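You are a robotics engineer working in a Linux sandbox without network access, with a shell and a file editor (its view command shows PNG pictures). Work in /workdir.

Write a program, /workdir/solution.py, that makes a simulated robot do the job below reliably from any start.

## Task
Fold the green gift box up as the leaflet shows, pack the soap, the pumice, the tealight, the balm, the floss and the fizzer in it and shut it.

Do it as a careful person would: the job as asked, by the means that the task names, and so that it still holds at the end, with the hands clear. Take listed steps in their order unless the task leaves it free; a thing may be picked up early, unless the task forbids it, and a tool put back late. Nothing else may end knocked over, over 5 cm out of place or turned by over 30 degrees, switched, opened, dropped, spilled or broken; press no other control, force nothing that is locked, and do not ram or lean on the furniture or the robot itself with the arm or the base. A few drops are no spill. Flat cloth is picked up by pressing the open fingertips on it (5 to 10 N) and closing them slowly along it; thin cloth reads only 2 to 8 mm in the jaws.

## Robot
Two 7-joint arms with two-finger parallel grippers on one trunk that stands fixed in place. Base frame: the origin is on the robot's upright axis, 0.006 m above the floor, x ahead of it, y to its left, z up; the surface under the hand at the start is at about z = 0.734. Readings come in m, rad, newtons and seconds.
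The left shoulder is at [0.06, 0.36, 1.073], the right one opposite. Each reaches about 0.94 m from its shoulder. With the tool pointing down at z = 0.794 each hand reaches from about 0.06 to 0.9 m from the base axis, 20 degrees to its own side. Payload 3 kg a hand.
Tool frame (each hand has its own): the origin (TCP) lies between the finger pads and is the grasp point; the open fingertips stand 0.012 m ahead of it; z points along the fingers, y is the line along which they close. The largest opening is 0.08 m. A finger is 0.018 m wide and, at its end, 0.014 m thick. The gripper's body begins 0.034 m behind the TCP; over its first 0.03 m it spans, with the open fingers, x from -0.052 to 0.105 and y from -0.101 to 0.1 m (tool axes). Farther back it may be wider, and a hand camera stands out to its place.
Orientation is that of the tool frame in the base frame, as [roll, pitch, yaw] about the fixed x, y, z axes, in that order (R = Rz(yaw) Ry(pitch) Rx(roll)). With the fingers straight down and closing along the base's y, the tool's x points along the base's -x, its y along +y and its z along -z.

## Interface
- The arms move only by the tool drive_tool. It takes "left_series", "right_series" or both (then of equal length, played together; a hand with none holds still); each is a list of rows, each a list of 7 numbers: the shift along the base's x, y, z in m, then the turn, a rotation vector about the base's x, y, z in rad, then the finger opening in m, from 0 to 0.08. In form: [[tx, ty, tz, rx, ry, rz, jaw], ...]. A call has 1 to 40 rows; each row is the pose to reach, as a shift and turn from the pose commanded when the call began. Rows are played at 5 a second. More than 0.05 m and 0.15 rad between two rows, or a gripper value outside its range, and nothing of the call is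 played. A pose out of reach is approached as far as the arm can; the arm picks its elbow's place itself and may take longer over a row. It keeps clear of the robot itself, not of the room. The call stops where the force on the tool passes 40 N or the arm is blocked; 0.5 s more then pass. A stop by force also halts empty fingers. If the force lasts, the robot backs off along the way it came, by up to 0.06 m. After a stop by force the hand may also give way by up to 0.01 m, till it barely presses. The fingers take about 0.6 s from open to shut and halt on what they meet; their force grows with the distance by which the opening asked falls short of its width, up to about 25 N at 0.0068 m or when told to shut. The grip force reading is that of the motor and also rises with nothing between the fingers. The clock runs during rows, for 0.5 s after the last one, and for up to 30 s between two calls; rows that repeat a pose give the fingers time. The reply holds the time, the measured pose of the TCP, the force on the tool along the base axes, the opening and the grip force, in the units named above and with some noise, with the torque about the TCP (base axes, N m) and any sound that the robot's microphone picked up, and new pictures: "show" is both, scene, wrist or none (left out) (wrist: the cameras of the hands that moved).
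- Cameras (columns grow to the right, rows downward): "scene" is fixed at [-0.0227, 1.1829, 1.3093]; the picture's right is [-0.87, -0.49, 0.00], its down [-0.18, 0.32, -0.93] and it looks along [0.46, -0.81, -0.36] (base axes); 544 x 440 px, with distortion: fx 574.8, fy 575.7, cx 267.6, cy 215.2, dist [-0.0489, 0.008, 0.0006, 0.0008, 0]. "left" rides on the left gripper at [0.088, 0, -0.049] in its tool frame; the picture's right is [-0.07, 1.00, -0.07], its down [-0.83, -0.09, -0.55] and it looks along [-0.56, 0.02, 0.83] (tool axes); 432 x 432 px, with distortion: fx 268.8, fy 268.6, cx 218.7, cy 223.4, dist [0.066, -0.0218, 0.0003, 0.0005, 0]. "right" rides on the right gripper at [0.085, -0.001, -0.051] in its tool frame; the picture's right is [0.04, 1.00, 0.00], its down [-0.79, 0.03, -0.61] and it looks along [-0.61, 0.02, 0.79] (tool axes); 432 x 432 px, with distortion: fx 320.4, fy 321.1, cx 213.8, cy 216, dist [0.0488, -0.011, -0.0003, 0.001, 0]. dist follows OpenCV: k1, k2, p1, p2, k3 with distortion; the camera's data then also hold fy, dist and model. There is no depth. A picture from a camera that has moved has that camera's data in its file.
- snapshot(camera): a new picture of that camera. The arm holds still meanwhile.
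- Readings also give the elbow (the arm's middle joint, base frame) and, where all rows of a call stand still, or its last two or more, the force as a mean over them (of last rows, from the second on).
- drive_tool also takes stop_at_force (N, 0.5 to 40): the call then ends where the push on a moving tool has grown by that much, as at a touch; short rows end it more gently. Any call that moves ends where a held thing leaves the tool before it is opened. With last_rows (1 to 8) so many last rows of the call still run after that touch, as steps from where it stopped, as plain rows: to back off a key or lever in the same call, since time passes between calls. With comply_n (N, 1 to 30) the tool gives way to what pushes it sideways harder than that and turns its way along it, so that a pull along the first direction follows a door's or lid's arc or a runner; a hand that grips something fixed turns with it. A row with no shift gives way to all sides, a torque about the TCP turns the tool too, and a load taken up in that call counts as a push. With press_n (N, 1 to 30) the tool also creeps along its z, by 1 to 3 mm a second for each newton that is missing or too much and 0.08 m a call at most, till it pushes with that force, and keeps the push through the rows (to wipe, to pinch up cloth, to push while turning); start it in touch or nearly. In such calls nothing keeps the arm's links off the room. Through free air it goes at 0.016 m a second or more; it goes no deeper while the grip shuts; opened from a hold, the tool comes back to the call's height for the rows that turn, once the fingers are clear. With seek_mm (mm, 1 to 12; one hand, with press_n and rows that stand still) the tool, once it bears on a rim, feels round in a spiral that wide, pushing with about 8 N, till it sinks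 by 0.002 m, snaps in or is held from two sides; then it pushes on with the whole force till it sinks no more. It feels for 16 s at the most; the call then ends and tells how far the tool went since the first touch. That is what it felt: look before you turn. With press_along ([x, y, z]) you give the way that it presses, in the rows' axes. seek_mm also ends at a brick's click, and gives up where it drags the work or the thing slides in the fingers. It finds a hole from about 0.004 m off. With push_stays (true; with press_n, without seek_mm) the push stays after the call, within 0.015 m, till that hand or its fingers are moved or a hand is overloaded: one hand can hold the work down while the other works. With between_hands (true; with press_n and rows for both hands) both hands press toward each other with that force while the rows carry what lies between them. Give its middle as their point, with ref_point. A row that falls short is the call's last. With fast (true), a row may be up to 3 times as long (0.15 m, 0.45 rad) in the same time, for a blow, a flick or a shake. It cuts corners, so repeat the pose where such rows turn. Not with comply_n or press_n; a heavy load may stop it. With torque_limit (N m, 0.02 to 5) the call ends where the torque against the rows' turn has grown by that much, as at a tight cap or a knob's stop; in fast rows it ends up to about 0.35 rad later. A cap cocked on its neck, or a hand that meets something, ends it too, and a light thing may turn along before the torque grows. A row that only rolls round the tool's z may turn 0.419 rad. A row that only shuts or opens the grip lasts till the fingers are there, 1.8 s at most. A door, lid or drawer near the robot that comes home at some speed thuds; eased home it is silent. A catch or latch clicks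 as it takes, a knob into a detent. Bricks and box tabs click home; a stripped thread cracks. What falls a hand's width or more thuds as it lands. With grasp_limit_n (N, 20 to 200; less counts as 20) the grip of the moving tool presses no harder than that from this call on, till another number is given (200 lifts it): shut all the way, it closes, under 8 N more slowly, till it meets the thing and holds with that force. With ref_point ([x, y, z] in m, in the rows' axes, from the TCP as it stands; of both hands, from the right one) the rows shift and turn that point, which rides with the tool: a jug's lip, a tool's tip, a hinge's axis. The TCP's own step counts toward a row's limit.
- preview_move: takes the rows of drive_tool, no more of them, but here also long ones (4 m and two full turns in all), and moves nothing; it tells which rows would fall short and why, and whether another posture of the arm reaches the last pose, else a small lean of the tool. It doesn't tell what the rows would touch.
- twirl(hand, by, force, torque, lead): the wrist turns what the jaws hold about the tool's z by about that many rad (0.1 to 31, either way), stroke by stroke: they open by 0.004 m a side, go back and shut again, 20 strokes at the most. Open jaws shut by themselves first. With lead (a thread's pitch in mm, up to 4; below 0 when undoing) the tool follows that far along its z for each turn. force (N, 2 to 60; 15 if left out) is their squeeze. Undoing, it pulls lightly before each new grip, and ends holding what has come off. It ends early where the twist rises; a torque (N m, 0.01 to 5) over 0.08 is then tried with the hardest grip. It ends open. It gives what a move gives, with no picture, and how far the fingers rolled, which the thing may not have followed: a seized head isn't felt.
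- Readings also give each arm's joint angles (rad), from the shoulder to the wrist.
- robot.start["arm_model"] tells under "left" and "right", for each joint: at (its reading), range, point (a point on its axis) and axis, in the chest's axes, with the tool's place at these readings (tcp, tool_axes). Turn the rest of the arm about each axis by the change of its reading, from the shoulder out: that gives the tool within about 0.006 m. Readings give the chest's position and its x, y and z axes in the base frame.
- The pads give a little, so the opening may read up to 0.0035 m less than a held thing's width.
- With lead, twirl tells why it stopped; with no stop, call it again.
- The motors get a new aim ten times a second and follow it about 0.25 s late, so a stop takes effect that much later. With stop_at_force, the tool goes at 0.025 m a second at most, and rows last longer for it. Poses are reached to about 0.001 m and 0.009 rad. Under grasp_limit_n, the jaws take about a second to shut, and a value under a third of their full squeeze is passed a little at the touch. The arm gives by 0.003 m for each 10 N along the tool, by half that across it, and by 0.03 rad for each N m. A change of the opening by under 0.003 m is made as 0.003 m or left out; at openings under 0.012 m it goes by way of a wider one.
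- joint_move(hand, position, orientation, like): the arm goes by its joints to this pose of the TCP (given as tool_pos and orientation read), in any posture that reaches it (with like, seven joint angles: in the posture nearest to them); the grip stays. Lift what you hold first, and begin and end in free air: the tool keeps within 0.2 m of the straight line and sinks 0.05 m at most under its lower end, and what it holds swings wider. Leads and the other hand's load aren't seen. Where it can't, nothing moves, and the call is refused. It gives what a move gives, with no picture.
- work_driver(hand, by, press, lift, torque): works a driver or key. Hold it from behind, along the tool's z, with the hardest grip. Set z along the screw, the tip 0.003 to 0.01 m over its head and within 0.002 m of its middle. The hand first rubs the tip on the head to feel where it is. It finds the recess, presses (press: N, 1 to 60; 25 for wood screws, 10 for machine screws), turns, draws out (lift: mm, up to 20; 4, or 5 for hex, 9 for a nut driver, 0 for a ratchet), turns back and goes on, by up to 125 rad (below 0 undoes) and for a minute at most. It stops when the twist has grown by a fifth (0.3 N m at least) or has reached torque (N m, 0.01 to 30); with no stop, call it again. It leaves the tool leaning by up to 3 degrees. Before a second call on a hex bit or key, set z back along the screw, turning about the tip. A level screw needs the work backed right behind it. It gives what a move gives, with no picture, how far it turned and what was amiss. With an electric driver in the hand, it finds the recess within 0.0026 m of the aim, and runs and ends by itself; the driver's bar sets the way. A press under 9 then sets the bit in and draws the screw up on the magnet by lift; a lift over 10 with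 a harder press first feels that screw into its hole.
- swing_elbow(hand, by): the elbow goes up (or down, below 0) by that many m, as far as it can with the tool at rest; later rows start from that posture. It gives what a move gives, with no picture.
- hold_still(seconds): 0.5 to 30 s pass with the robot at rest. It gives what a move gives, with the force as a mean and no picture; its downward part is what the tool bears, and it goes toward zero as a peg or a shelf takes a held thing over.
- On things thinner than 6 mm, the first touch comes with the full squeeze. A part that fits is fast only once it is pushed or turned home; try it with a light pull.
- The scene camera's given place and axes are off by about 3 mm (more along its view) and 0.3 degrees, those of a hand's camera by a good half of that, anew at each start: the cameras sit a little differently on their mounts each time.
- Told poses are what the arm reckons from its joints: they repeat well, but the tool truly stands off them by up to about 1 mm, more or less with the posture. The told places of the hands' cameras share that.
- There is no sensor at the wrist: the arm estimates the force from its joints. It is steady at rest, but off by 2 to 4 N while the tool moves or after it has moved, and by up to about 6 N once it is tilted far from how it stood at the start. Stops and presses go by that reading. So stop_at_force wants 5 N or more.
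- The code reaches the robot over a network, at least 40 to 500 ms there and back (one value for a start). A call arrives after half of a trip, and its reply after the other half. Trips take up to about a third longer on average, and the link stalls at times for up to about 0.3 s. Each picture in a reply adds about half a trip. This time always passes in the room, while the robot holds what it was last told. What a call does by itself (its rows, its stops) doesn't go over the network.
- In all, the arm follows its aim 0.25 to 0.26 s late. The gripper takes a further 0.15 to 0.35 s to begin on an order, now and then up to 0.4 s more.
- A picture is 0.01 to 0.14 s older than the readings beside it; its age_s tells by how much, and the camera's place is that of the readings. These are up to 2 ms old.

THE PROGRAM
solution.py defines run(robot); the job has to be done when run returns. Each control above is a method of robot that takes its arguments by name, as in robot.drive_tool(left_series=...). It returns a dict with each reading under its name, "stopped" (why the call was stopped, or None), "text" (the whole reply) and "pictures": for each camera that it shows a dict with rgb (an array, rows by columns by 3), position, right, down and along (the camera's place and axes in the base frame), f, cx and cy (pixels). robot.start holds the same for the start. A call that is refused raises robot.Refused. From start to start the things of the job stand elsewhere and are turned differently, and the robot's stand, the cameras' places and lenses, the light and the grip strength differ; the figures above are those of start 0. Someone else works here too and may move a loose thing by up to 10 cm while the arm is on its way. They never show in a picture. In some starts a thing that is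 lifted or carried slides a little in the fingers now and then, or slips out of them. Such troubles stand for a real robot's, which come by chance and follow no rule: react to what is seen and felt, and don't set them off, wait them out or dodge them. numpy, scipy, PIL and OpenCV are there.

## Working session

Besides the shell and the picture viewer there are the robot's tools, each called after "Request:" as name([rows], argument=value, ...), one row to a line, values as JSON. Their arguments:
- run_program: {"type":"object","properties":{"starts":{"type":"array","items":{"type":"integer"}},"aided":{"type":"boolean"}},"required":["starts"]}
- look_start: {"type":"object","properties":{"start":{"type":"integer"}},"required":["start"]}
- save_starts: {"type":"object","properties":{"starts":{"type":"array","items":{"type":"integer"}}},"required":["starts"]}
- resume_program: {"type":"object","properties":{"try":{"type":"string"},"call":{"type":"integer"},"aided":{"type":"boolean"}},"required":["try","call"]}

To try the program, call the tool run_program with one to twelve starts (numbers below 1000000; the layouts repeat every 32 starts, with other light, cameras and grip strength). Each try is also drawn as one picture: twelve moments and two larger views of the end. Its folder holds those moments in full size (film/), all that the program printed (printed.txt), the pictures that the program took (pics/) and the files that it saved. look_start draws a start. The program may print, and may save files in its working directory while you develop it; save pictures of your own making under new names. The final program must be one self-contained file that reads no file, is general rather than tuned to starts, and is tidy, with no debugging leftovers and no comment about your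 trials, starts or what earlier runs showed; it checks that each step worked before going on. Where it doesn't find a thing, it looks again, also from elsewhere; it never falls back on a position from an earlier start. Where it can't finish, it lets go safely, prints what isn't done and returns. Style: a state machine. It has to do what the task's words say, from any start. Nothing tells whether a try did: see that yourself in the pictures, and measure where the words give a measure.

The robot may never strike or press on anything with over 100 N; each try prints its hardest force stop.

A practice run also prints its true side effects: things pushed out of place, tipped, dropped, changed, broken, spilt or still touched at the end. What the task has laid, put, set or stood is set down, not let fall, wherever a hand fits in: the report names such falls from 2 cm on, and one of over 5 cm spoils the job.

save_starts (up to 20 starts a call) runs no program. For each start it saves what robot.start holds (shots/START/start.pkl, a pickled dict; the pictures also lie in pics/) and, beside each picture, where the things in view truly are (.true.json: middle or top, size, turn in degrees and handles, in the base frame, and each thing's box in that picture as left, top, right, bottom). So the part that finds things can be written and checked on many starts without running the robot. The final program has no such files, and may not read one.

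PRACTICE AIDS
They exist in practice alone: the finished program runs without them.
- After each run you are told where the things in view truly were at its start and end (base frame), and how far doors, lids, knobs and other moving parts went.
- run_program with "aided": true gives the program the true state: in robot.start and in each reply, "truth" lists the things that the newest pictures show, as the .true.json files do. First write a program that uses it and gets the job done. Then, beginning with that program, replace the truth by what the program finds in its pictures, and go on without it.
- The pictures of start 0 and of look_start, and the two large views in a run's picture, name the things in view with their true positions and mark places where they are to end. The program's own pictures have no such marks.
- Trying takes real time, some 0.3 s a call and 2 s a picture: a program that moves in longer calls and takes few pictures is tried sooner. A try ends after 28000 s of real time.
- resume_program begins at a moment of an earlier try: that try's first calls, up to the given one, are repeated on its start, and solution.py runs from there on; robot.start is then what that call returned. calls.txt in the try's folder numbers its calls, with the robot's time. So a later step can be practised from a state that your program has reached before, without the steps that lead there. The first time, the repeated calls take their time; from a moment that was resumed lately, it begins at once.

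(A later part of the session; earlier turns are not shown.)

```bash
cd /workdir; dev/s 4; for r in 103 135 167 127; do echo $r; grep -E "lower_lid|tuck_flap" runs/077_start$r/detail.txt | sed 's/ q\[[^]]*\]//g; s/  */ /g' | cut -c1-220 | head -8; done
```

```text
== 077_start103
> feel_table 19 t20  table 741.9 [0.742, 0.745] 363.0 -85.0 [0.97, 0.91, 0.91, 0.88, 0.85, 0.82]
 28 [-1 err [ 0.7  0.7 -0.2]][1 err [ 0.1 -0.1 -0. ]]37 pumi 
   LEFT 50
raise_sides: stopped in row 5 (left hand): the held thing left the tool
 55 flos teal balm 90 FEEL_B SLIDE 106 RAISE_-1 118 SLIDE 129 RAISE_1 140 144 SLIDE 155 FOLD_E1 168 SLIDE 179 FOLD_E-1 192 SLIDE 203 
fold_front: stopped in row 3 (left hand): F at 40 N
 224 SLIDE 238 SLIDE 249 SLIDE 260 ROLL_F-1 click LOCK_F-1 281 284 SLIDE 295 CREASE1 313 CREASE-1 329 CREASE-1 342 345 soap 362 pumi {pumi 0.96 0.8 -0.6  -0 w0 ((0, 1, 2), 0)} 387 teal 406 balm 425 flos 444 fizz 463 469LOWER_-1(F6,30) TUCK_F-1 PRESS_-1 
> check_lid 486 t1095  box sup 0.77 err [ 0.4 -0.8] -0.2 at [  1. 117.] 1 ba 85/86 li 94/93
The box is folded, packed and shut.
end 491 1102 cpu 45
== 077_start127
> feel_table 19 t18  table 740.4 [0.74, 0.743] 345.0 -87.2 [0.98, 0.92, 0.86, 0.86, 0.85, 0.79]
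 28 [-1 err [-0.2 -0.1 -0.1]][1 err [ 0.4  0.3 -0.7]]37 fizz flos pumi 75 FEEL_B SLIDE 91 RAISE_-1 103 SLIDE 114 RAISE_1 125 128 SLIDE 139 FOLD_E1 153 SLIDE 164 FOLD_E-1 177 SLIDE 188 ROLL_F-1 click LOCK_F-1 210 213 SLIDE 224 CREASE1 242 CREASE-1 258 CREASE-1 271 274 soap 
pack: the soap is no longer under the hand
 289 soap 310 pumi 330 teal 350 balm 369 flos 388 fizz 407 413LOWER_-1(F5,33) TUCK_F-1 PRESS_-1 
> check_lid 430 t960  box sup 0.73 err [-0.9 -0.5] 0.2 at [ -7. 109.] 1 ba 91/87 li 89/94
The box is folded, packed and shut.
end 435 966 cpu 39
== 077_start135
> feel_table 19 t12  table 742.0 [0.742, 0.745] 361.5 -85.0 [0.99, 0.93, 0.92, 0.90, 0.88, 0.86]
 29 [-1 err [ 0.2  0.  -0. ]][1 err [0.2 0.2 0.1]]38 pumi flos teal balm soap 98 FEEL_B SLIDE 114 RAISE_-1 126 SLIDE 137 RAISE_1 148 152 SLIDE 163 FOLD_E1 176 SLIDE 187 FOLD_E-1 200 SLIDE 211 ROLL_F-1 click LOCK_F-1 234 237 SLIDE 248 CREASE1 266 CREASE-1 282 CREASE-1 295 298 soap 316 pumi 335 teal 354 balm 373 flos 392 fizz 411 417LOWER_-1(F7,27) TUCK_F-1 PRESS_-1 
> check_lid 434 t876  box sup 0.78 err [-0.3 -0.9] -0.5 at [  2. 113.] 1 ba 87/86 li 92/93
The box is folded, packed and shut.
end 439 882 cpu 40
== 077_start167
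> feel_table 19 t20  table 742.1 [0.742, 0.745] 360.0 -85.0 [0.99, 0.95, 0.93, 0.90, 0.83, 0.69]
 28 [-1 err [-0.5 -0.1 -0.3]][1 err [-0.2  0.6 -0.4]]37 pumi flos teal balm 85 FEEL_B SLIDE 101 RAISE_-1 113 SLIDE 124 RAISE_1 135 139 SLIDE 150 FOLD_E1 163 SLIDE 174 FOLD_E-1 187 SLIDE 198 ROLL_F-1 click LOCK_F-1(F2,26) 220 223 SLIDE 234 CREASE1 252 CREASE-1 268 CREASE-1 281 284 soap 301 pumi 320 teal 339 balm 358 flos 377 fizz 396 402LOWER_-1(F6,28) TUCK_F-1 PRESS_-1 
> check_lid 419 t980  box sup 0.78 err [-0.   0.1] 0.1 at [ -2. 113.] 0 ba 88/86 li 91/93
The box is folded, packed and shut.
end 424 986 cpu 38
103
471 lower_lid 975 |[-0.1 0.4 -0.8] F[0 0 1] w65.9 |[ 0.1 -0.2 0.3] F[-1 1 -2] w0.0 to81 in98 fr89 fl57 lw56 rs88 li3 ls92 [0.476, 0.01, 0.743] -85.0 0
472 lower_lid 976 |[-0.3 -0. -0.3] F[0 0 1] w65.9 |[-0.1 -0.4 9.6] F[ 2 -1 29] w0.0 to90 fr89 fl57 lw56 rs89 li3 ls92 rbe86 ba29 rw54 [0.476, 0.01, 0.743] -85.0 0
473 lower_lid 977 |[-1.3 -0.5 2.2] F[-2 3 5] w65.9 |[-0.2 -0.3 9.4] F[ 2 0 30] w0.0 to92 in87 fr89 lw56 fl61 lfe90 rs89 li37 [0.476, 0.01, 0.743] -85.0 0
474 lower_lid 978 |[-0.7 -0.3 1. ] F[0 1 4] w66.4 |[-0.3 -0.7 0. ] F[-1 0 1] w0.0 rw54 lw56 fl59 rs89 li40 ls91 rbe89 lfe90 [0.476, 0.01, 0.743] -85.0 0
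475 lower_lid 980 |[-0.4 -0.3 -0.1] F[-1 1 0] w65.9 |[ 0. -0.2 0.5] F[-2 1 -1] w0.0 rw86 lw89 rs89 ls91 fl57 to92 li67 in87 fr89 rbe90 [0.479, 0.01, 0.743] -84.0 0
476 tuck_flap 998 |[-0.2 -0.6 -0.1] F[0 2 0] w65.9 |[ 0. -0.1 -0.1] F[ 0 1 -1] w79.9 ba91 lw89 li67 ls91 fl57 rw86 to92 in87 fr89 rs89 [0.479, 0.01, 0.743] -84.0 0
477 tuck_flap 999 |[-0.2 -0.5 -0.1] F[0 2 0] w65.9 |[0.5 0.1 1.9] F[0 2 1] w79.9 ba91 li67 lw89 ls91 fl57 rw86 to92 rs89 in87 fr89 [0.477, 0.01, 0.743] -84.0 0
478 tuck_flap 1000 |[ 0.3 -0.6 -0.4] F[ 0 0 -1] w79.9 |[0.2 0.1 1.4] F[-1 1 3] w79.9 fl57 ba91 li68 to92 rbe90 fr89 in87 rw86 [0.477, 0.01, 0.743] -84.0 0
135
419 lower_lid 975 |[ 0.2 -0.2 0.1] F[1 1 1] w66.0 |[-0.6 -0.3 -0.4] F[ 0 3 -3] w0.0 to82 in97 fr89 fl57 lw56 rs89 ls92 rbe87 ba33 lbe87 [0.473, 0.009, 0.743] -84.0 0
420 lower_lid 976 |[-0.1 -0.3 0.7] F[1 1 1] w66.0 |[-0.3 0.5 9.7] F[ 2 0 27] w0.0 to89 in90 fr89 fl57 lw56 rs89 ls92 rbe87 ba33 rw56 [0.473, 0.009, 0.743] -84.0 0
421 lower_lid 977 |[-0.8 0.4 2. ] F[0 0 7] w66.2 |[-0.4 0.6 9.6] F[ 2 1 26] w0.0 to90 in88 fr89 lw56 fl61 lfe90 rs89 li35 [0.473, 0.009, 0.743] -84.0 0
422 lower_lid 978 |[-0.6 0.1 1. ] F[ 1 -2 5] w66.2 |[ 0.2 -0. -0.2] F[ 0 1 -2] w0.0 rw56 lw56 fl59 rs89 li38 ls92 rbe89 lfe90 [0.473, 0.009, 0.743] -84.0 0
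423 lower_lid 980 |[0.2 0.1 0.2] F[ 0 -1 1] w66.0 |[-0.1 -0.1 0. ] F[ 0 1 -3] w0.0 rw86 lw89 rs89 ls92 fl57 to90 li67 in88 fr89 rbe90 lbe90 [0.473, 0.009, 0.743] -84.0 0
424 tuck_flap 998 |[ 0.3 -0.2 0.3] F[ 0 -1 1] w66.0 |[-0.3 0.5 -0.3] F[ 0 1 -3] w80.0 ba91 lw89 li67 ls92 fl57 to90 rw86 in88 fr89 rs89 lbe90 [0.473, 0.009, 0.743] -84.0 0
425 tuck_flap 999 |[ 0.3 -0.2 0.3] F[ 0 -1 1] w66.0 |[0.4 0.1 1.5] F[2 2 0] w80.0 ba91 li67 lw89 ls92 fl57 rw86 to90 rs89 in88 fr89 lbe90 [0.471, 0.009, 0.743] -84.0 0
426 tuck_flap 1000 |[ 0.3 -0.5 -0. ] F[1 0 3] w80.0 |[-0.1 -0.1 1.1] F[1 2 1] w80.0 fl57 ba91 li67 to90 rbe90 fr89 in88 rw86 rs89 [0.471, 0.008, 0.743] -84.0 0
167
404 lower_lid 975 |[-0.6 0.1 0.1] F[1 0 0] w66.0 |[-0.2 0.3 -0.3] F[ 1 2 -1] w0.0 to82 in97 fr89 fl57 lw57 rs90 ls91 rbe87 ba33 lbe90 rw55 [0.47, 0.01, 0.743] -85.0 0
405 lower_lid 976 |[-0.8 0. 0.2] F[0 0 0] w66.0 |[0.3 0.7 9.5] F[ 1 0 28] w0.0 to93 fr89 fl57 lw57 ls91 rbe87 ba33 lbe90 rw55 [0.47, 0.01, 0.743] -85.0 0
406 lower_lid 977 |[-1.2 0. 1.8] F[-1 1 6] w66.0 |[0.2 0.8 9.5] F[ 2 0 27] w0.0 to94 fr89 in85 lw57 fl61 lfe90 rs90 li36 [0.47, 0.01, 0.743] -85.0 0
407 lower_lid 978 |[-0.3 -0.6 0.8] F[1 0 3] w66.3 |[-0.2 -0.3 0. ] F[ 1 -1 -1] w0.0 rw55 lw57 fl59 rs90 li40 ls91 rbe89 lfe90 [0.47, 0.01, 0.743] -85.0 0
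408 lower_lid 980 |[-0.2 -0.5 0.2] F[ 3 -1 2] w66.0 |[ 0.3 -0.2 0.2] F[1 0 0] w0.0 rw87 lw89 rs90 lfe90 fl57 ls91 to94 li66 in85 fr89 [0.47, 0.012, 0.743] -84.0 0
409 tuck_flap 998 |[0.2 0.3 0.4] F[1 0 2] w66.0 |[-0.4 -0.3 0.3] F[-1 1 1] w79.8 ba91 lw89 li66 lfe90 fl57 ls91 rw87 to94 in85 fr89 [0.47, 0.012, 0.743] -84.0 0
410 tuck_flap 999 |[0.2 0.4 0.1] F[ 1 -1 0] w66.0 |[ 0.9 -0.2 1.8] F[2 1 4] w79.8 ba91 li66 lw88 lfe90 fl57 ls91 rw87 to94 rs90 in85 [0.469, 0.012, 0.743] -85.0 0
411 tuck_flap 1000 |[-0. 0.2 0.1] F[ 0 0 -1] w80.1 |[ 0.5 -0.6 1.3] F[0 0 4] w80.1 fl57 ba91 li67 to94 fr89 in85 rw87 rs90 [0.468, 0.011, 0.743] -85.0 0
127
415 lower_lid 975 |[ 0.3 -0.1 -0.2] F[ 2 -2 -2] w66.0 |[-0.8 -0.1 -0.4] F[1 0 2] w0.0 to83 in95 fr89 fl57 lw56 rs90 ls92 [0.454, 0.007, 0.742] -86.0 0
416 lower_lid 976 |[-0.1 -0. -0. ] F[ 2 -2 -2] w66.0 |[-0.6 -0.4 9.7] F[ 3 -2 33] w0.0 to87 fr89 fl57 lw56 rs90 ls92 rbe86 [0.454, 0.007, 0.742] -86.0 0
417 lower_lid 977 |[-1.2 0.1 2.2] F[0 1 4] w66.3 |[-0.6 -0.3 9.7] F[ 3 -2 33] w0.0 to89 fr89 lw56 fl61 lfe90 rs90 li34 ls92 [0.454, 0.007, 0.742] -86.0 0
418 lower_lid 978 |[-0.7 0.6 1.1] F[2 0 1] w66.3 |[0.4 0.4 0. ] F[-1 -2 -1] w0.0 rw56 lw56 fl59 rs90 li39 ls92 rbe89 lfe90 [0.454, 0.007, 0.742] -86.0 0
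419 lower_lid 980 |[ 0.5 0.2 -0. ] F[ 2 -2 -1] w66.3 |[-0.2 -0.3 0.2] F[-1 2 -2] w0.0 rw87 lw90 rs90 fl57 ls92 to89 li66 fr89 lbe90 rbe90 ba91 [0.458, 0.011, 0.742] -84.0 0
420 tuck_flap 998 |[0.2 0.3 0.2] F[ 2 2 -2] w66.0 |[-0.1 0.3 -0.1] F[ 1 -1 2] w80.0 ba91 lw90 li66 fl57 ls92 rw87 to89 rs90 fr89 lbe90 [0.458, 0.011, 0.742] -84.0 0
421 tuck_flap 999 |[ 0.2 0.3 -0. ] F[ 3 2 -3] w66.0 |[1.5 0.3 2.1] F[4 2 5] w80.0 ba91 li68 lw90 rbe90 ls92 rw87 fl57 rs90 to89 fr89 lbe90 [0.455, 0.011, 0.742] -84.0 0
422 tuck_flap 1000 |[0.2 0.3 0.2] F[ 1 0 -1] w80.0 |[ 0.4 -0.1 1.1] F[ 1 -1 4] w80.0 fl57 ba91 li68 rbe90 to89 fr89 rw87 rs90 lw90 [0.453, 0.01, 0.742] -84.0 0
```

```bash
cd /workdir; grep -n -A12 "crease_lid" runs/075_start103/log.txt | head -24 | cut -c1-200; grep -E "crease|take_front|leave_front" runs/075_start103/detail.txt | sed 's/ q\[[^]]*\]//g; s/  */ /g' | cut -c1-220; grep -h -m1 "> pack" runs/07[457]*/log.txt | cut -c1-120
```

```text
37:> crease_lid 223 t484  box sup 0.87 err [ 0.5 -0.8] 0.5 at [ 45. 114.] -1 
38-  slide  F 5 4 
39:> crease_lid 234 t503  box sup 0.87 err [ 0.5 -0.3] -0.3 at [ -0. 111.] -0 
40-  crease_wing 1 F 8 6 
41:> crease_lid 252 t548  box sup 0.75 err [-0.  -1.4] -0.0 at [  1. 112.] -0 ba 41 li 16/20 lw -4/0 rw 47/56
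42-  crease_wing -1 F 12 9 
43:> crease_lid 268 t589  box sup 0.72 err [ 0.6 -1.8] 0.1 at [  2. 113.] 0 ba 39 li 19/20 lw 53/56 rw 42/55
44-  crease_flap -1 F 4 3 
45:> crease_lid 281 t620  box sup 0.85 err [ 0.7 -1.8] 0.2 at [  1. 114.] 0 ba 21 li 19/21 fl 53/52 lw 57/56 rw 58/55
46-> pack 284 t623  box sup 0.81 err [ 0.1 -2.3] 0.4 at [  1. 113.] 0 ba 21 li 18/21
47-  saw soap 0.91 e[ 0.9 -1. ] 1 w0 
48-  slot [-0. -0.] room 4.0
49-  set_down  F 2 3 
50-> pack 301 t664  box sup 0.85 err [ 0.6 -1.2] 0.2 at [  0. 114.] 0 ba 21 li 18/21
51-  in: soap 0.93 e[0.5 0.4] 1 w0 r3;
52-  saw pumi 0.96 e[ 0.8 -0.6] -1 w0 
53-  slot [0. 0.] room 3.8
54-   LEFT 317 
55-pack: stopped in row 13 (left hand): the held thing left the tool; the commanded pose is now the measured one
56-> pack 322 t713  box sup 0.83 err [ 0.3 -1.4] 0.2 at [  0. 114.] 0 ba 21 li 18/21
57-  in: soap 0.93 e[0.2 0.2] 0 w0 r3;
239 take_front 898 |[ 0.1 0.1 -0.1] F[0 0 0] w30.0 |[-0.5 -0.3 -0.1] F[-1 0 -1] w79.9 
240 take_front 899 |[ 0.1 0.2 -0.2] F[0 0 0] w9.5 |[-0.4 -0.2 -0.1] F[-1 0 -2] w79.9 
241 crease_wing 919 |[ 0.2 -0.3 0.1] F[1 2 0] w9.5 |[-0.3 -0.2 -0.2] F[-1 0 -2] w79.9 
242 crease_wing 920 |[0.3 0. 0.4] F[1 2 0] w9.5 |[0.4 0.1 0.2] F[ 1 0 -1] w79.9 
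243 crease_wing 921 |[ 0.6 -0.3 1.1] F[1 1 2] w10.0 |[-0.1 -0.1 -0.3] F[ 2 0 -3] w79.9 
244 crease_wing 924 |[ 0.6 -0.4 3. ] F[0 2 8] w10.0 |[-0.3 -0.1 -0.3] F[ 2 -1 -3] w79.9 
245 crease_wing 925 |[ 0.6 -0.6 2.4] F[1 2 8] w9.7 |[ 0.1 -0.2 -0.4] F[ 1 2 -2] w79.9 
246 crease_wing 926 |[-0.3 0.1 1.9] F[-2 1 5] w9.7 |[ 1.1 -0.8 0.1] F[ 1 0 -2] w3.8 
247 crease_wing 927 |[-0.8 0.6 2. ] F[-3 4 5] w9.7 |[ 2.1 -1.5 -0. ] F[ 4 -2 -3] w3.0 
248 crease_wing 928 |[-0. -0.2 1.7] F[0 0 4] w9.5 |[ 0.1 -0.2 -0.3] F[0 3 1] w25.1 
249 crease_wing 929 |[ 0.1 -0.3 1.7] F[0 0 3] w9.5 |[-0.6 -0.1 -0.3] F[ 1 0 -2] w25.1 
250 crease_wing 930 |[ 0.1 -0.3 1.7] F[ 0 -1 4] w9.5 |[-0.1 -0.4 -0.3] F[-1 1 -1] w30.0 
251 leave_front 903 |[ 0.1 -0.4 -0.4] F[ 0 0 -2] w30.5 |[-0. -0.2 -0.3] F[-1 1 -1] w30.0 
252 leave_front 904 |[ 0.4 0.9 -0.1] F[-2 1 -3] w30.5 |[-0. -0.2 -0.3] F[-1 2 0] w30.0 
257 take_front 898 |[ 0.3 0.3 -0.6] F[0 1 0] w79.9 |[-0.6 0.4 -0.3] F[0 1 0] w29.7 
258 take_front 899 |[ 0.3 0.3 -0.6] F[0 1 0] w79.9 |[-0.4 0.3 -0.1] F[ 0 1 -1] w9.5 
259 crease_wing 923 |[-0.4 -0.1 -0.4] F[-1 1 -1] w79.9 |[-0.4 0.2 0. ] F[ 0 3 -2] w9.5 
260 crease_wing 924 |[-0.4 0.3 -0.3] F[-1 1 -2] w79.9 |[-0.4 0.2 1.8] F[0 1 3] w9.5 
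261 crease_wing 925 |[ 0.1 0.3 -0.3] F[2 0 0] w79.9 |[-0.5 0.4 1.8] F[0 2 3] w9.5 
262 crease_wing 926 |[1.8 1.3 1.2] F[2 2 1] w3.5 |[-0.7 0.4 1.8] F[0 2 3] w9.5 
263 crease_wing 927 |[1.5 3.1 1.2] F[ 3 11 3] w3.0 |[-1.1 -1.8 1.7] F[-2 -6 6] w9.7 
264 crease_wing 928 |[ 0.1 0.1 -0.3] F[ 0 0 -1] w25.1 |[-0.5 0.1 1.6] F[-1 0 3] w9.5 
265 crease_wing 929 |[-0.2 0.4 0.1] F[-2 1 -1] w24.8 |[-0.3 0.3 1.6] F[-1 1 2] w9.5 
266 crease_wing 930 |[0.4 0.2 0.2] F[1 2 0] w30.0 |[-0.1 0.5 1.7] F[0 4 3] w9.5 
267 leave_front 903 |[0.3 0.1 0. ] F[1 2 0] w30.0 |[ 0. 0.4 -0.4] F[ 0 1 -2] w29.4 
268 leave_front 904 |[ 0.2 -0. 0.1] F[0 2 0] w30.0 |[-1.3 -0.3 0.3] F[-2 1 -2] w29.4 
273 take_front 898 |[-0.1 -0.1 0. ] F[ 0 0 -1] w69.9 |[ 0.1 0.2 -0.9] F[0 0 0] w30.0 
274 take_front 899 |[-0.1 -0.1 -0.1] F[ 0 0 -1] w69.9 |[ 0.3 0.1 -0.7] F[ 0 0 -1] w9.5 
275 crease_flap 941 |[ 0.1 -0.3 -0.5] F[0 2 0] w69.9 |[0.3 0.2 1.1] F[0 0 2] w9.5 
276 crease_flap 942 |[ 0.9 -0. 1.5] F[1 2 3] w4.6 |[0.3 0.1 1.1] F[0 0 2] w9.5 
277 crease_flap 943 |[-0.7 -0.1 0.3] F[-2 1 -1] w4.1 |[ 0.7 -0.2 1.4] F[2 0 3] w9.5 
278 crease_flap 944 |[ 0.1 -0.1 -0. ] F[ 0 0 -1] w40.0 |[-0.2 0.1 1.2] F[-2 0 3] w9.5 
279 crease_flap 945 |[ 0.1 -0.2 0. ] F[ 1 3 -2] w40.0 |[0.1 0.2 1.2] F[-1 1 1] w9.5 
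280 leave_front 903 |[ 0.1 -0.3 0. ] F[ 1 3 -2] w40.0 |[-0.2 -0.2 0.1] F[0 1 0] w30.5 
281 leave_front 904 |[ 0.2 -0.4 -0.1] F[ 1 2 -2] w40.0 |[-0.3 -0.4 -0.8] F[ 0 1 -1] w30.5 
> pack 263 t532  box sup 0.80 err [ 0.  -0.6] 0.0 at [  1. 109.] 0 ba 33 li 1/-0
> pack 256 t513  box sup 0.83 err [-0.1 -1.3] 0.3 at [ -1. 109.] 1 ba 31 li 1/-0
> pack 253 t554  box sup 0.84 err [ 0.  -1.6] -0.1 at [ 16. 110.] 1 ba 34 li -1/-0
> pack 242 t516  box sup 0.77 err [-0.2 -1.8] 0.2 at [  1. 110.] -0 ba 33 li -2/-0
> pack 240 t487  box sup 0.84 err [-0.4 -0.3] 0.1 at [  1. 110.] 1 ba 32 li -0/-0
> pack 221 t496  box sup 0.81 err [ 0.6 -0.6] -0.1 at [  1. 113.] -0 ba 32 li -0/-0
> pack 243 t480  box sup 0.80 err [-0.1 -0.8] -0.2 at [ -1. 109.] -0 ba 33 li 2/0
> pack 275 t588  box sup 0.83 err [-0.  -1.1] 0.4 at [ -0. 114.] 0 ba 33 li -0/-0
> pack 284 t623  box sup 0.81 err [ 0.1 -2.3] 0.4 at [  1. 113.] 0 ba 21 li 18/21
> pack 242 t492  box sup 0.81 err [-0.5  0. ] 0.2 at [ -0. 105.] 0 ba 33 li 1/-0
> pack 265 t508  box sup 0.79 err [-1.5 -0.9] 0.4 at [  1. 105.] 0 ba 33 li 2/0
> pack 285 t642  box sup 0.84 err [-0.5  0.9] 0.5 at [ -2. 108.] 0 ba 33 li -1/-0
> pack 237 t495  box sup 0.82 err [-0.1 -0.9] -0.5 at [ 1. 86.] 0 ba 33 li -1/-0
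> pack 251 t518  box sup 0.83 err [-0.5 -1. ] 0.2 at [ -1. 109.] 1 ba 32 li 1/-0
> pack 252 t539  box sup 0.83 err [ 0.5 -1.3] 0.2 at [ -2. 109.] 1 ba 33 li -1/-0
> pack 242 t510  box sup 0.83 err [ 0.2 -1.2] 0.5 at [  0. 110.] 1 ba 33 li 1/-0
> pack 345 t735  box sup 0.81 err [ 0.5 -0.9] 0.2 at [  1. 114.] 0 ba 30 li 2/3
> pack 274 t573  box sup 0.77 err [-1.1 -0.1] -0.3 at [ -1. 109.] 1 ba 33 li 0/-0
> pack 298 t564  box sup 0.87 err [-0.2 -1.3] 0.6 at [  1. 112.] 1 ba 33 li -0/-0
> pack 284 t623  box sup 0.81 err [-0.6 -0.7] 0.4 at [  0. 110.] 0 ba 33 li -1/-0
```

```bash
cd /workdir; grep -A14 "turn_ears 192" runs/077_start103/log.txt | cut -c1-200; dev/d 077_start103 193 262
```

```text
> turn_ears 192 t408  box sup 0.89 err [ 0.8 -0.1] 0.3 at [ 46. 110.] -1 ls 90/90 lfe 92/90 lbe 95/91 rs 93/92 rfe 93/92 rbe 79/77
  slide  F 4 3 
> fold_front 203 t428  box sup 0.90 err [ 0.9 -0.8] -0.0 at [ 45. 108.] -0 ls 91/91 rs 93/92
   LEFT 215 roll_front
fold_front: stopped in row 3 (left hand): the force on the tool passed its limit at 40 N (the readings are from after the stop); the commanded pose is now the measured one
> fold_front 224 t488  box sup 0.84 err [ 1.2 -0.2] -0.2 at [  9. 137.] 6 fr 59 to 29 in 77/54 ls 90/90 rs 92/92
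  slide  F 5 4 
> fold_front 238 t511  box sup 0.87 err [ 0.6 -1. ] 0.1 at [ 45. 130.] 0 fr 56 to 36/55 in 72/54 ls 91/91 rs 92/92
  slide  F 5 4 
> fold_front 249 t529  box sup 0.88 err [ 0.7 -0.9] 0.0 at [ 46. 119.] 0 fr 57 to 37 in 71/54 ls 92/91 rs 92/92
  slide  F 5 5 
> fold_front 260 t548  box sup 0.85 err [0.4 0.1] -0.0 at [ 45. 114.] -0 fr 58 to 34 in 73/54 ls 92/91 rs 92/92
   LEFT 272 roll_front
   LEFT 274 roll_front
  roll_front -1 F 5 17 
193 travel 713 |[-0.1 0.4 -0.1] F[-1 2 -2] w79.9 |[-0.2 -0.1 0.2] F[-1 1 -1] w79.9 
196 travel 713 |[ 0.1 0.6 -0.3] F[-1 2 -2] w79.9 |[ 0. -0.1 -0.2] F[-1 0 -2] w79.9 
197 slide 779 |[-0.1 -0. -0.4] F[ 0 0 -1] w0.0 |[-0.2 -0.1 -0.6] F[-1 2 0] w0.0 
198 slide 779 |[ 0.5 0.6 -0.5] F[0 2 0] w0.0 |[-0.5 0.5 -0.2] F[0 1 1] w0.0 
199 slide 779 |[ 0.4 0.2 -0.6] F[-1 0 0] w0.0 |[-0.3 -0.4 -0.8] F[-1 0 0] w0.0 
200 slide 779 |[ 0.4 1.7 -1. ] F[0 3 0] w0.0 |[-0.1 -1.3 0. ] F[ 1 0 -3] w0.0 
201 slide 780 |[ 0.3 1.3 -0.6] F[-1 3 0] w0.0 |[ 0.1 -1.6 0. ] F[ 0 -2 -2] w0.0 
202 slide 782 |[ 0.2 -0.2 -0.2] F[-1 0 -1] w0.0 |[-0.1 0. -0.3] F[ 0 0 -1] w0.0 
203 slide 782 |[0.5 0.7 0. ] F[ 0 2 -1] w0.0 |[0.2 0. 0.2] F[-1 2 -2] w0.0 
204 travel 713 |[ 0.7 0.5 -0.1] F[1 2 0] w79.9 |[ 0.1 0.3 -0.2] F[ 0 2 -2] w79.9 
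207 travel 713 |[ 0.2 0.9 -0.2] F[1 2 0] w79.9 |[-0.4 0.5 -0.3] F[ 0 1 -2] w79.9 
208 roll_front 860 |[ 0.8 -0.2 0.2] F[-2 0 -2] w35.9 |[-0.2 -0.3 -0.4] F[ 1 1 -2] w79.9 
209 roll_front 861 |[ 0.6 -0.1 -0.2] F[-2 0 -2] w35.9 |[0.3 0.1 7.7] F[-4 -2 17] w79.9 
210 roll_front 866 |[-0.1 -0.1 1.1] F[-4 1 1] w35.1 |[1.2 0.3 8. ] F[ 1 0 15] w79.9 
211 roll_front 868 |[ 0.1 0.9 -0.4] F[0 1 0] w39.7 |[1.2 0.3 8. ] F[ 1 1 15] w79.9 
212 roll_front 869 |[-1.6 0.2 0.5] F[-5 3 0] w38.3 |[1.4 0.4 8. ] F[ 1 0 15] w79.9 
213 roll_front 869 |[-0.1 -0.7 1.5] F[-2 -1 1] w39.2 |[1.5 0.4 8. ] F[ 1 1 15] w79.9 
214 roll_front 871 |[1.1 0.1 1.3] F[2 0 4] w40.2 |[1.3 0.7 8. ] F[ 0 0 16] w79.9 
215 roll_front 872 |[0. 0. 0.] F[-2 3 1] w21.9 |[0. 0. 0.] F[ 0 -1 0] w79.9 
216 roll_front 872 |[-0.6 0.1 0.5] F[-2 5 3] w26.5 |[1.2 1.1 7.8] F[-2 -2 16] w79.9 
217 roll_front 873 |[ 0.3 -0.1 0.4] F[-1 3 2] w25.7 |[ 0.1 -0.3 -0.5] F[-1 0 -1] w79.9 
218 roll_front 875 |[ 1.1 -0.1 0.1] F[1 3 2] w23.5 |[ 0.1 0. -0.8] F[-1 0 -1] w79.9 
219 roll_front 875 |[ 0.5 -0.2 0. ] F[-1 2 2] w18.9 |[ 0.1 0. -0.7] F[-1 0 -1] w79.9 
220 roll_front 875 |[0. 0. 0.] F[0 2 0] w11.9 |[0. 0. 0.] F[-1 0 -1] w79.9 
221 let_go 1589 |[ 0. -0.1 0.2] F[0 2 0] w25.7 |[0. 0. 0.] F[-1 0 -1] w79.9 
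222 let_go 1589 |[ 0. -0.1 0.2] F[0 2 0] w25.7 |[-0.1 0. 0. ] F[-1 0 -1] w79.9 
223 let_go 1594 |[ 0. -0.1 0.1] F[-2 2 -2] w26.2 |[ 0. -0.1 0.5] F[ 0 1 -1] w79.9 
224 let_go 1594 |[ 0. -0.1 0.1] F[-2 2 -1] w25.9 |[-0.5 -0.4 0.4] F[ 0 2 -2] w79.9 
225 travel 713 |[-0.3 0.3 0.3] F[-1 0 -1] w79.9 |[-0.2 0.2 -0. ] F[ 2 0 -1] w79.9 
228 travel 713 |[0.1 0.4 0.3] F[ 0 2 -1] w79.9 |[-0. 0.6 -0.2] F[-2 2 0] w79.9 
231 travel 713 |[-0.5 0.3 0.2] F[ 0 2 -1] w79.9 |[-0.6 -0.2 -0.2] F[-2 2 -1] w79.9 
232 slide 779 |[-0.3 0.2 -0.5] F[ 0 1 -1] w0.0 |[-0.4 0.7 -0.3] F[0 1 1] w0.0 
233 slide 779 |[-0.2 0.3 0.3] F[0 2 0] w0.0 |[-0.2 -0.2 -0.1] F[-3 0 -2] w0.0 
234 slide 779 |[-0.3 -0.4 0.1] F[0 2 1] w0.0 |[-0.4 -0.2 0. ] F[0 2 1] w0.0 
235 slide 779 |[-0.2 1.4 -0.3] F[0 4 1] w0.0 |[ 0.4 -1.5 -0.1] F[ 1 -2 0] w0.0 
236 slide 780 |[ 0.2 1.3 -0.3] F[ 0 5 -1] w0.0 |[ 0.7 -1.6 0.2] F[ 1 -2 -1] w0.0 
237 slide 782 |[-0.1 0.1 -0.2] F[ 0 1 -2] w0.0 |[-0.1 0.6 0.2] F[-1 2 -2] w0.0 
238 slide 782 |[ 0.4 -0. 0.5] F[-2 2 -1] w0.0 |[ 0.5 -0.1 0.1] F[ 1 2 -2] w0.0 
239 travel 713 |[-0.3 0.3 -0.2] F[-1 2 -2] w79.9 |[-0.4 0.8 0.4] F[-2 3 0] w79.9 
242 travel 713 |[ 0.1 0.1 -0. ] F[1 2 0] w79.9 |[0.2 0.1 0.2] F[-1 1 0] w79.9 
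243 slide 779 |[0.1 0.3 0.4] F[ 0 3 -1] w0.0 |[-0.7 0.7 0.2] F[-1 0 1] w0.0 
244 slide 779 |[-0.3 0.1 -0.3] F[0 1 0] w0.0 |[-0.7 0.4 -0.1] F[-1 2 -1] w0.0 
245 slide 779 |[-0.2 0.4 -0.3] F[0 0 0] w0.0 |[-0.1 -0.1 0.2] F[-2 2 -1] w0.0 
246 slide 779 |[ 0. 1.5 -0.7] F[0 3 0] w0.0 |[-0.1 -1.5 0. ] F[ 0 -3 -2] w0.0 
247 slide 780 |[ 0.4 1.5 -0.1] F[-1 4 -1] w0.0 |[ 0.9 -1.5 -0.1] F[ 0 -4 -1] w0.0 
248 slide 782 |[-0. 0.4 -0.5] F[ 1 0 -1] w0.0 |[ 0.2 -0.1 -0.5] F[-2 1 1] w0.0 
249 slide 782 |[-0.3 0.3 -0.4] F[ 0 1 -1] w0.0 |[ 0.1 -0.6 0.1] F[ 0 0 -2] w0.0 
250 travel 713 |[-0.3 0.5 0.1] F[ 0 0 -1] w79.7 |[-0.1 0.3 0.6] F[-1 1 -2] w79.9 
253 travel 713 |[ 0.2 0.2 -0. ] F[ 0 1 -2] w79.7 |[-0.3 -0.2 0.2] F[ 0 0 -2] w79.9 
254 slide 779 |[-0.1 0.2 -0.5] F[ 0 -1 -1] w0.0 |[-0.3 0. -0.4] F[-2 2 -2] w0.0 
255 slide 779 |[-0.3 0.3 -0.1] F[-2 2 -2] w0.0 |[-0.4 -0.1 0.2] F[-1 1 -1] w0.0 
256 slide 779 |[-0.1 0.3 0. ] F[ 0 3 -2] w0.0 |[-0. -0.5 -0.2] F[0 2 1] w0.0 
257 slide 779 |[0.4 1.7 0.1] F[0 5 1] w0.0 |[-0.1 -1.4 -0.1] F[ 0 -1 -1] w0.0 
258 slide 780 |[ 1.1 1.5 -0.5] F[ 1 5 -1] w0.0 |[ 0.1 -1.3 -0.2] F[ 0 -4 -3] w0.0 
259 slide 782 |[ 0.2 0.4 -0.3] F[ 1 2 -1] w0.0 |[-0.4 -0.1 0. ] F[ 0 2 -2] w0.0 
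260 slide 782 |[-0.4 0.3 0.1] F[ 0 2 -1] w0.0 |[-0.1 0.3 0.4] F[ 2 0 -2] w0.0 
261 travel 713 |[ 0.2 0.3 -0. ] F[ 0 2 -2] w79.9 |[-0.2 -0.2 -0. ] F[-2 2 -2] w79.7 
```

```bash
cd /workdir; python - <<'E'
import glob,re
def P(l):
    m=re.findall(r'\|\[([^]]*)\] F\[([^]]*)\] w(\S+) q(\[[^]]*\])',l); return [([float(x) for x in a.split()],[int(x) for x in b.split()],float(c),eval(d)) for a,b,c,d in m]
for r in sorted(glob.glob('runs/07[457]*/detail.txt')):
    o=[]
    for l in open(r):
        w=l.split()
        if w[1]=='roll_front' and int(w[2])>=871:
            a,b=P(l); o.append(f"{w[2][-1]}:{'L' if not any(a[0]) else ''}{a[2]:.0f}/{a[0][2]:.1f}")
    print(r[5:17],*o)
for r in sorted(glob.glob('runs/07[457]*/detail.txt')):
    o=[]
    for l in open(r):
        w=l.split()
        if w[1]=='crease_wing' and int(w[2]) in(921,924,925,926,927) and len(o)<5:
            a,b=P(l); o.append(f"{a[0][2]:.1f}/{a[2]:.1f}"+(f" {b[0]} {b[2]} q6={b[3][5]}" if int(w[2])>=925 else ''))
    print(r[5:17],*o,sep=' | ')
E
grep -B1 -A0 "crease_lid 223" runs/075_start103/log.txt; sed -n 22,37p runs/075_start103/log.txt | cut -c1-200
```

```text
074_start66/ 1:41/2.4 2:25/0.9 3:25/0.4 5:22/0.3 5:18/0.4 5:L12/0.0 5:12/0.4 5:9/0.2
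074_start68/ 1:40/2.0 2:26/1.8 3:26/1.7 5:L19/0.0 5:19/1.0 5:17/1.0 5:L10/0.0 5:12/0.0 5:9/0.0
074_start87/ 1:41/1.7 2:25/1.1 3:25/1.0 5:L20/0.0 5:20/-0.1 5:16/0.3 5:L12/0.0 5:12/0.1 5:9/0.0
074_start88/ 1:41/1.8 2:26/0.3 3:26/0.2 5:22/0.7 5:17/0.0 5:15/0.4 5:9/0.3
074_start90/ 1:41/1.2 2:L26/0.0 2:25/0.4 3:26/-0.2 5:20/-0.5 5:16/-0.2 5:12/0.1 5:9/0.3
074_start91/ 1:40/2.1 2:26/1.1 3:26/1.1 5:21/1.1 5:L15/0.0 5:15/0.8 5:L12/0.0 5:12/0.6 5:9/0.5
074_start92/ 1:40/2.3 2:26/2.0 3:26/1.5 5:24/1.2 5:20/1.2 5:14/1.1 5:9/1.1
074_start95/ 1:40/1.9 2:26/1.4 3:26/1.3 5:22/1.4 5:L16/0.0 5:16/0.5 5:L9/0.0 5:12/0.2 5:9/0.2
075_start103 1:40/1.6 2:26/0.9 3:26/0.6 5:25/0.5 5:20/0.3 5:16/0.3 5:9/0.4
075_start106 1:41/2.6 2:L26/0.0 2:26/0.9 3:26/0.6 5:23/0.2 5:19/0.4 5:L11/0.0 5:11/0.3 5:9/0.3
075_start129 1:41/3.9 2:25/2.4 3:26/1.3 5:19/1.3 5:L16/0.0 5:16/0.1 5:12/-0.4 5:10/0.1
075_start163 1:41/2.5 2:L26/0.0 2:25/-0.1 3:26/-0.3 5:22/0.2 5:18/0.3 5:L9/0.0 5:12/0.1 5:9/0.3
075_start197 1:41/2.3 2:26/1.5 3:26/1.3 5:24/1.0 5:20/0.8 5:12/0.5 5:9/0.4
075_start232 1:41/1.9 2:L26/0.0 2:25/0.2 3:25/0.0 5:L12/0.0 5:18/0.2 5:16/0.3 5:L11/0.0 5:11/0.5 5:9/0.2
075_start267 1:41/2.2 2:L20/0.0 2:25/0.1 3:25/-0.0 5:21/-0.1 5:17/-0.0 5:L12/0.0 5:13/-0.0 5:9/-0.0
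075_start96/ 1:41/2.0 2:L26/0.0 2:25/1.3 3:25/1.0 5:22/1.1 5:18/1.0 5:L12/0.0 5:12/-0.4 5:9/-0.4
077_start103 1:40/1.3 2:L22/0.0 2:26/0.5 3:26/0.4 5:24/0.1 5:19/0.0 5:L12/0.0 1:41/-1.0 2:26/-0.1 3:26/0.1 5:L20/0.0 5:20/0.2 5:L16/0.0 5:16/0.3 5:14/0.3 5:9/0.3
077_start127 1:40/2.5 2:25/2.2 3:25/1.8 5:24/1.3 5:18/1.2 5:L12/0.0 5:12/0.1 5:9/0.3
077_start135 1:40/2.0 2:L26/0.0 2:26/1.2 3:28/0.0 5:21/0.4 5:L13/0.0 5:16/-0.5 5:13/-0.3 5:9/0.0
077_start167 1:41/1.3 2:26/-0.6 3:26/-0.2 5:21/0.0 5:L16/0.0 5:16/-0.1 5:L12/0.0 5:9/0.0
074_start66/ | 0.5/9.4 | 2.3/9.4 | 2.1/9.4 [-0.1, -0.1, -0.5] 79.9 q6=41 | 2.0/9.4 [0.1, -0.5, -0.6] 2.9 q6=43 | 2.2/9.4 [0.6, -1.4, -0.2] 2.9 q6=54
074_start68/ | 1.2/9.5 | 3.1/9.5 | 2.6/9.5 [-0.1, -0.1, 0.2] 79.9 q6=44 | 2.5/9.5 [0.0, 0.2, 0.1] 2.9 q6=47 | 2.3/9.5 [0.3, -0.3, 0.3] 2.9 q6=41
074_start87/ | 0.4/9.6 | 2.1/9.6 | 1.9/9.4 [-0.0, -0.1, -0.7] 79.9 q6=41 | 1.8/9.4 [0.3, 0.0, -0.3] 2.9 q6=44 | 1.8/9.4 [1.0, -0.7, -0.5] 2.9 q6=48
074_start88/ | 0.9/9.9 | 2.9/9.9 | 2.4/9.5 [0.4, -0.3, -0.7] 79.8 q6=43 | 2.3/9.5 [-0.1, -0.1, -0.7] 2.9 q6=46 | 1.9/9.6 [0.7, -1.0, -0.3] 3.0 q6=48
074_start90/ | 0.5/9.5 | 1.7/9.5 | 1.4/9.5 [0.1, -0.6, -0.8] 79.8 q6=43 | 1.4/9.5 [0.5, -0.1, -0.6] 2.8 q6=46 | 1.5/9.5 [0.6, -1.6, -0.7] 2.8 q6=37
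074_start91/ | 1.3/9.7 | 2.5/9.7 | 2.0/9.5 [0.1, 0.1, -0.7] 79.7 q6=45 | 2.0/9.5 [0.5, -0.4, -0.5] 2.9 q6=47 | 2.3/9.5 [0.7, -0.9, 0.1] 2.9 q6=42
074_start92/ | 0.7/9.7 | 2.6/9.7 | 2.0/9.4 [-0.4, -0.4, -0.3] 80.0 q6=42 | 1.9/9.4 [-0.0, -0.2, -0.5] 2.7 q6=45 | 1.6/9.7 [-0.1, -0.8, 0.2] 3.1 q6=46
074_start95/ | 0.8/9.6 | 2.8/9.6 | 2.0/9.4 [-0.1, -0.1, -0.5] 79.7 q6=41 | 2.0/9.4 [0.1, -0.4, -0.2] 2.9 q6=43 | 2.1/9.4 [0.4, -1.1, -0.7] 2.9 q6=56
075_start103 | 1.1/10.0 | 3.0/10.0 | 2.4/9.7 [0.1, -0.2, -0.4] 79.9 q6=43 | 1.9/9.7 [1.1, -0.8, 0.1] 3.8 q6=45 | 2.0/9.7 [2.1, -1.5, -0.0] 3.0 q6=55
075_start106 | 0.7/9.6 | 2.6/9.6 | 2.2/9.6 [0.2, -0.8, -0.9] 80.1 q6=40 | 2.2/9.6 [0.4, -0.0, 0.3] 2.9 q6=43 | 2.1/9.6 [0.7, -1.2, -0.3] 3.1 q6=54
075_start129 | 0.9/9.5 | 2.0/9.5 | 1.6/9.5 [0.4, -0.5, -0.9] 80.1 q6=45 | 1.6/9.5 [0.3, -0.2, -0.4] 2.9 q6=48 | 1.6/9.5 [0.7, -1.3, -0.2] 2.9 q6=36
075_start163 | 1.3/9.7 | 2.4/9.7 | 2.0/9.5 [-0.5, 0.1, -0.3] 80.0 q6=39 | 2.1/9.5 [0.2, -0.3, -0.5] 2.7 q6=41 | 2.0/9.5 [0.4, -1.9, -0.7] 2.9 q6=53
075_start197 | 0.7/9.7 | 2.6/9.7 | 2.2/9.5 [0.1, -0.0, -0.3] 80.0 q6=45 | 2.2/9.5 [0.1, 0.2, -0.5] 2.9 q6=48 | 2.2/9.6 [0.6, -1.4, -0.6] 3.0 q6=39
075_start232 | 1.4/9.4 | 2.0/9.4 | 1.7/9.4 [-0.4, 0.2, -0.7] 79.8 q6=42 | 1.7/9.3 [0.2, -0.1, -0.8] 2.9 q6=45 | 1.7/9.4 [0.4, -0.2, -0.7] 2.9 q6=50
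075_start267 | 0.6/9.9 | 2.6/9.9 | 1.8/9.4 [-0.1, -0.2, -0.3] 80.0 q6=45 | 1.7/9.4 [-0.3, -0.6, -0.6] 3.0 q6=47 | 1.5/9.7 [0.3, -0.4, -0.2] 3.0 q6=45
075_start96/ | 1.0/9.7 | 2.8/9.7 | 2.4/9.4 [-0.4, -0.5, -0.7] 80.0 q6=43 | 2.3/9.4 [0.7, -0.2, -0.5] 2.7 q6=46 | 2.1/9.7 [1.0, -1.6, 0.0] 3.1 q6=39
077_start103 | 1.3/10.0 | 3.1/10.0 | 2.7/9.5 [-0.2, -0.5, -0.7] 79.9 q6=43 | 2.7/9.5 [0.5, -0.3, 0.1] 3.0 q6=46 | 2.6/9.7 [1.1, -1.4, -0.2] 3.0 q6=54
077_start127 | 0.7/9.6 | 2.6/9.6 | 2.3/9.6 [0.2, 0.1, -0.5] 80.0 q6=41 | 2.2/9.3 [0.2, -0.7, -0.5] 2.8 q6=43 | 2.3/9.6 [1.0, -2.5, -0.8] 2.8 q6=56
077_start135 | 0.6/9.6 | 2.5/9.6 | 2.1/9.4 [0.1, 0.1, -0.6] 80.0 q6=43 | 1.9/9.4 [0.2, 0.0, -0.5] 2.8 q6=45 | 1.9/9.4 [0.5, -0.2, -0.1] 2.8 q6=54
077_start167 | 1.2/9.6 | 2.6/9.6 | 2.4/9.4 [0.2, 0.1, -0.5] 80.1 q6=43 | 2.4/9.4 [0.3, 0.2, -0.1] 2.9 q6=45 | 2.4/9.4 [0.4, -0.8, -0.4] 2.9 q6=54
> fold_front 220 t482  box sup 0.92 err [ 0.7 -0.4] 0.4 at [ 45. 114.] -1 fr 90 to 52/83 in 55 ls 93/92 rs 92/92
> crease_lid 223 t484  box sup 0.87 err [ 0.5 -0.8] 0.5 at [ 45. 114.] -1 
> turn_ears 139 t283  box sup 0.86 err [ 0.1 -1. ] -0.3 at [-1. 24.] -0 ls 94/94 lfe -40/-39 lbe -39/-39 rs 93/92 rfe -34/-33 rbe -35/-33
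  slide  F 4 3 
> turn_ears 151 t305  box sup 0.86 err [ 0.3 -0.9] -0.4 at [  0. 109.] -0 ls 94/94 lfe -40/-39 lbe -31/-31 rs 93/92 rfe -34/-33 rbe -26/-26
  fold_ears 1 F 15 5 
> turn_ears 164 t343  box sup 0.87 err [ 0.8 -0.7] 0.6 at [  1. 109.] -0 ls 94/94 lfe -40/-39 lbe -31/-31 rs 93/92 rfe 93/92 rbe 94/90
  slide  F 5 3 
> turn_ears 175 t363  box sup 0.88 err [0.9 0.1] 0.1 at [ 46. 111.] 0 ls 94/94 lfe -40/-39 lbe -31/-31 rs 93/92 rfe 93/92 rbe 94/90
  fold_ears -1 F 3 15 
> turn_ears 188 t401  box sup 0.87 err [ 0.2 -0.4] 0.1 at [ 46. 112.] 0 ls 91/91 lfe 94/92 lbe 95/91 rs 93/92 rfe 93/92 rbe 78/76
  slide  F 6 4 
> fold_front 199 t421  box sup 0.87 err [ 0.1 -0.5] 0.1 at [ 45. 112.] 0 ls 91/91 rs 93/92
  roll_front -1 F 7 19 
   heard 219 click, click
  lock_front -1 F 3 25 
> fold_front 220 t482  box sup 0.92 err [ 0.7 -0.4] 0.4 at [ 45. 114.] -1 fr 90 to 52/83 in 55 ls 93/92 rs 92/92
> crease_lid 223 t484  box sup 0.87 err [ 0.5 -0.8] 0.5 at [ 45. 114.] -1 
```

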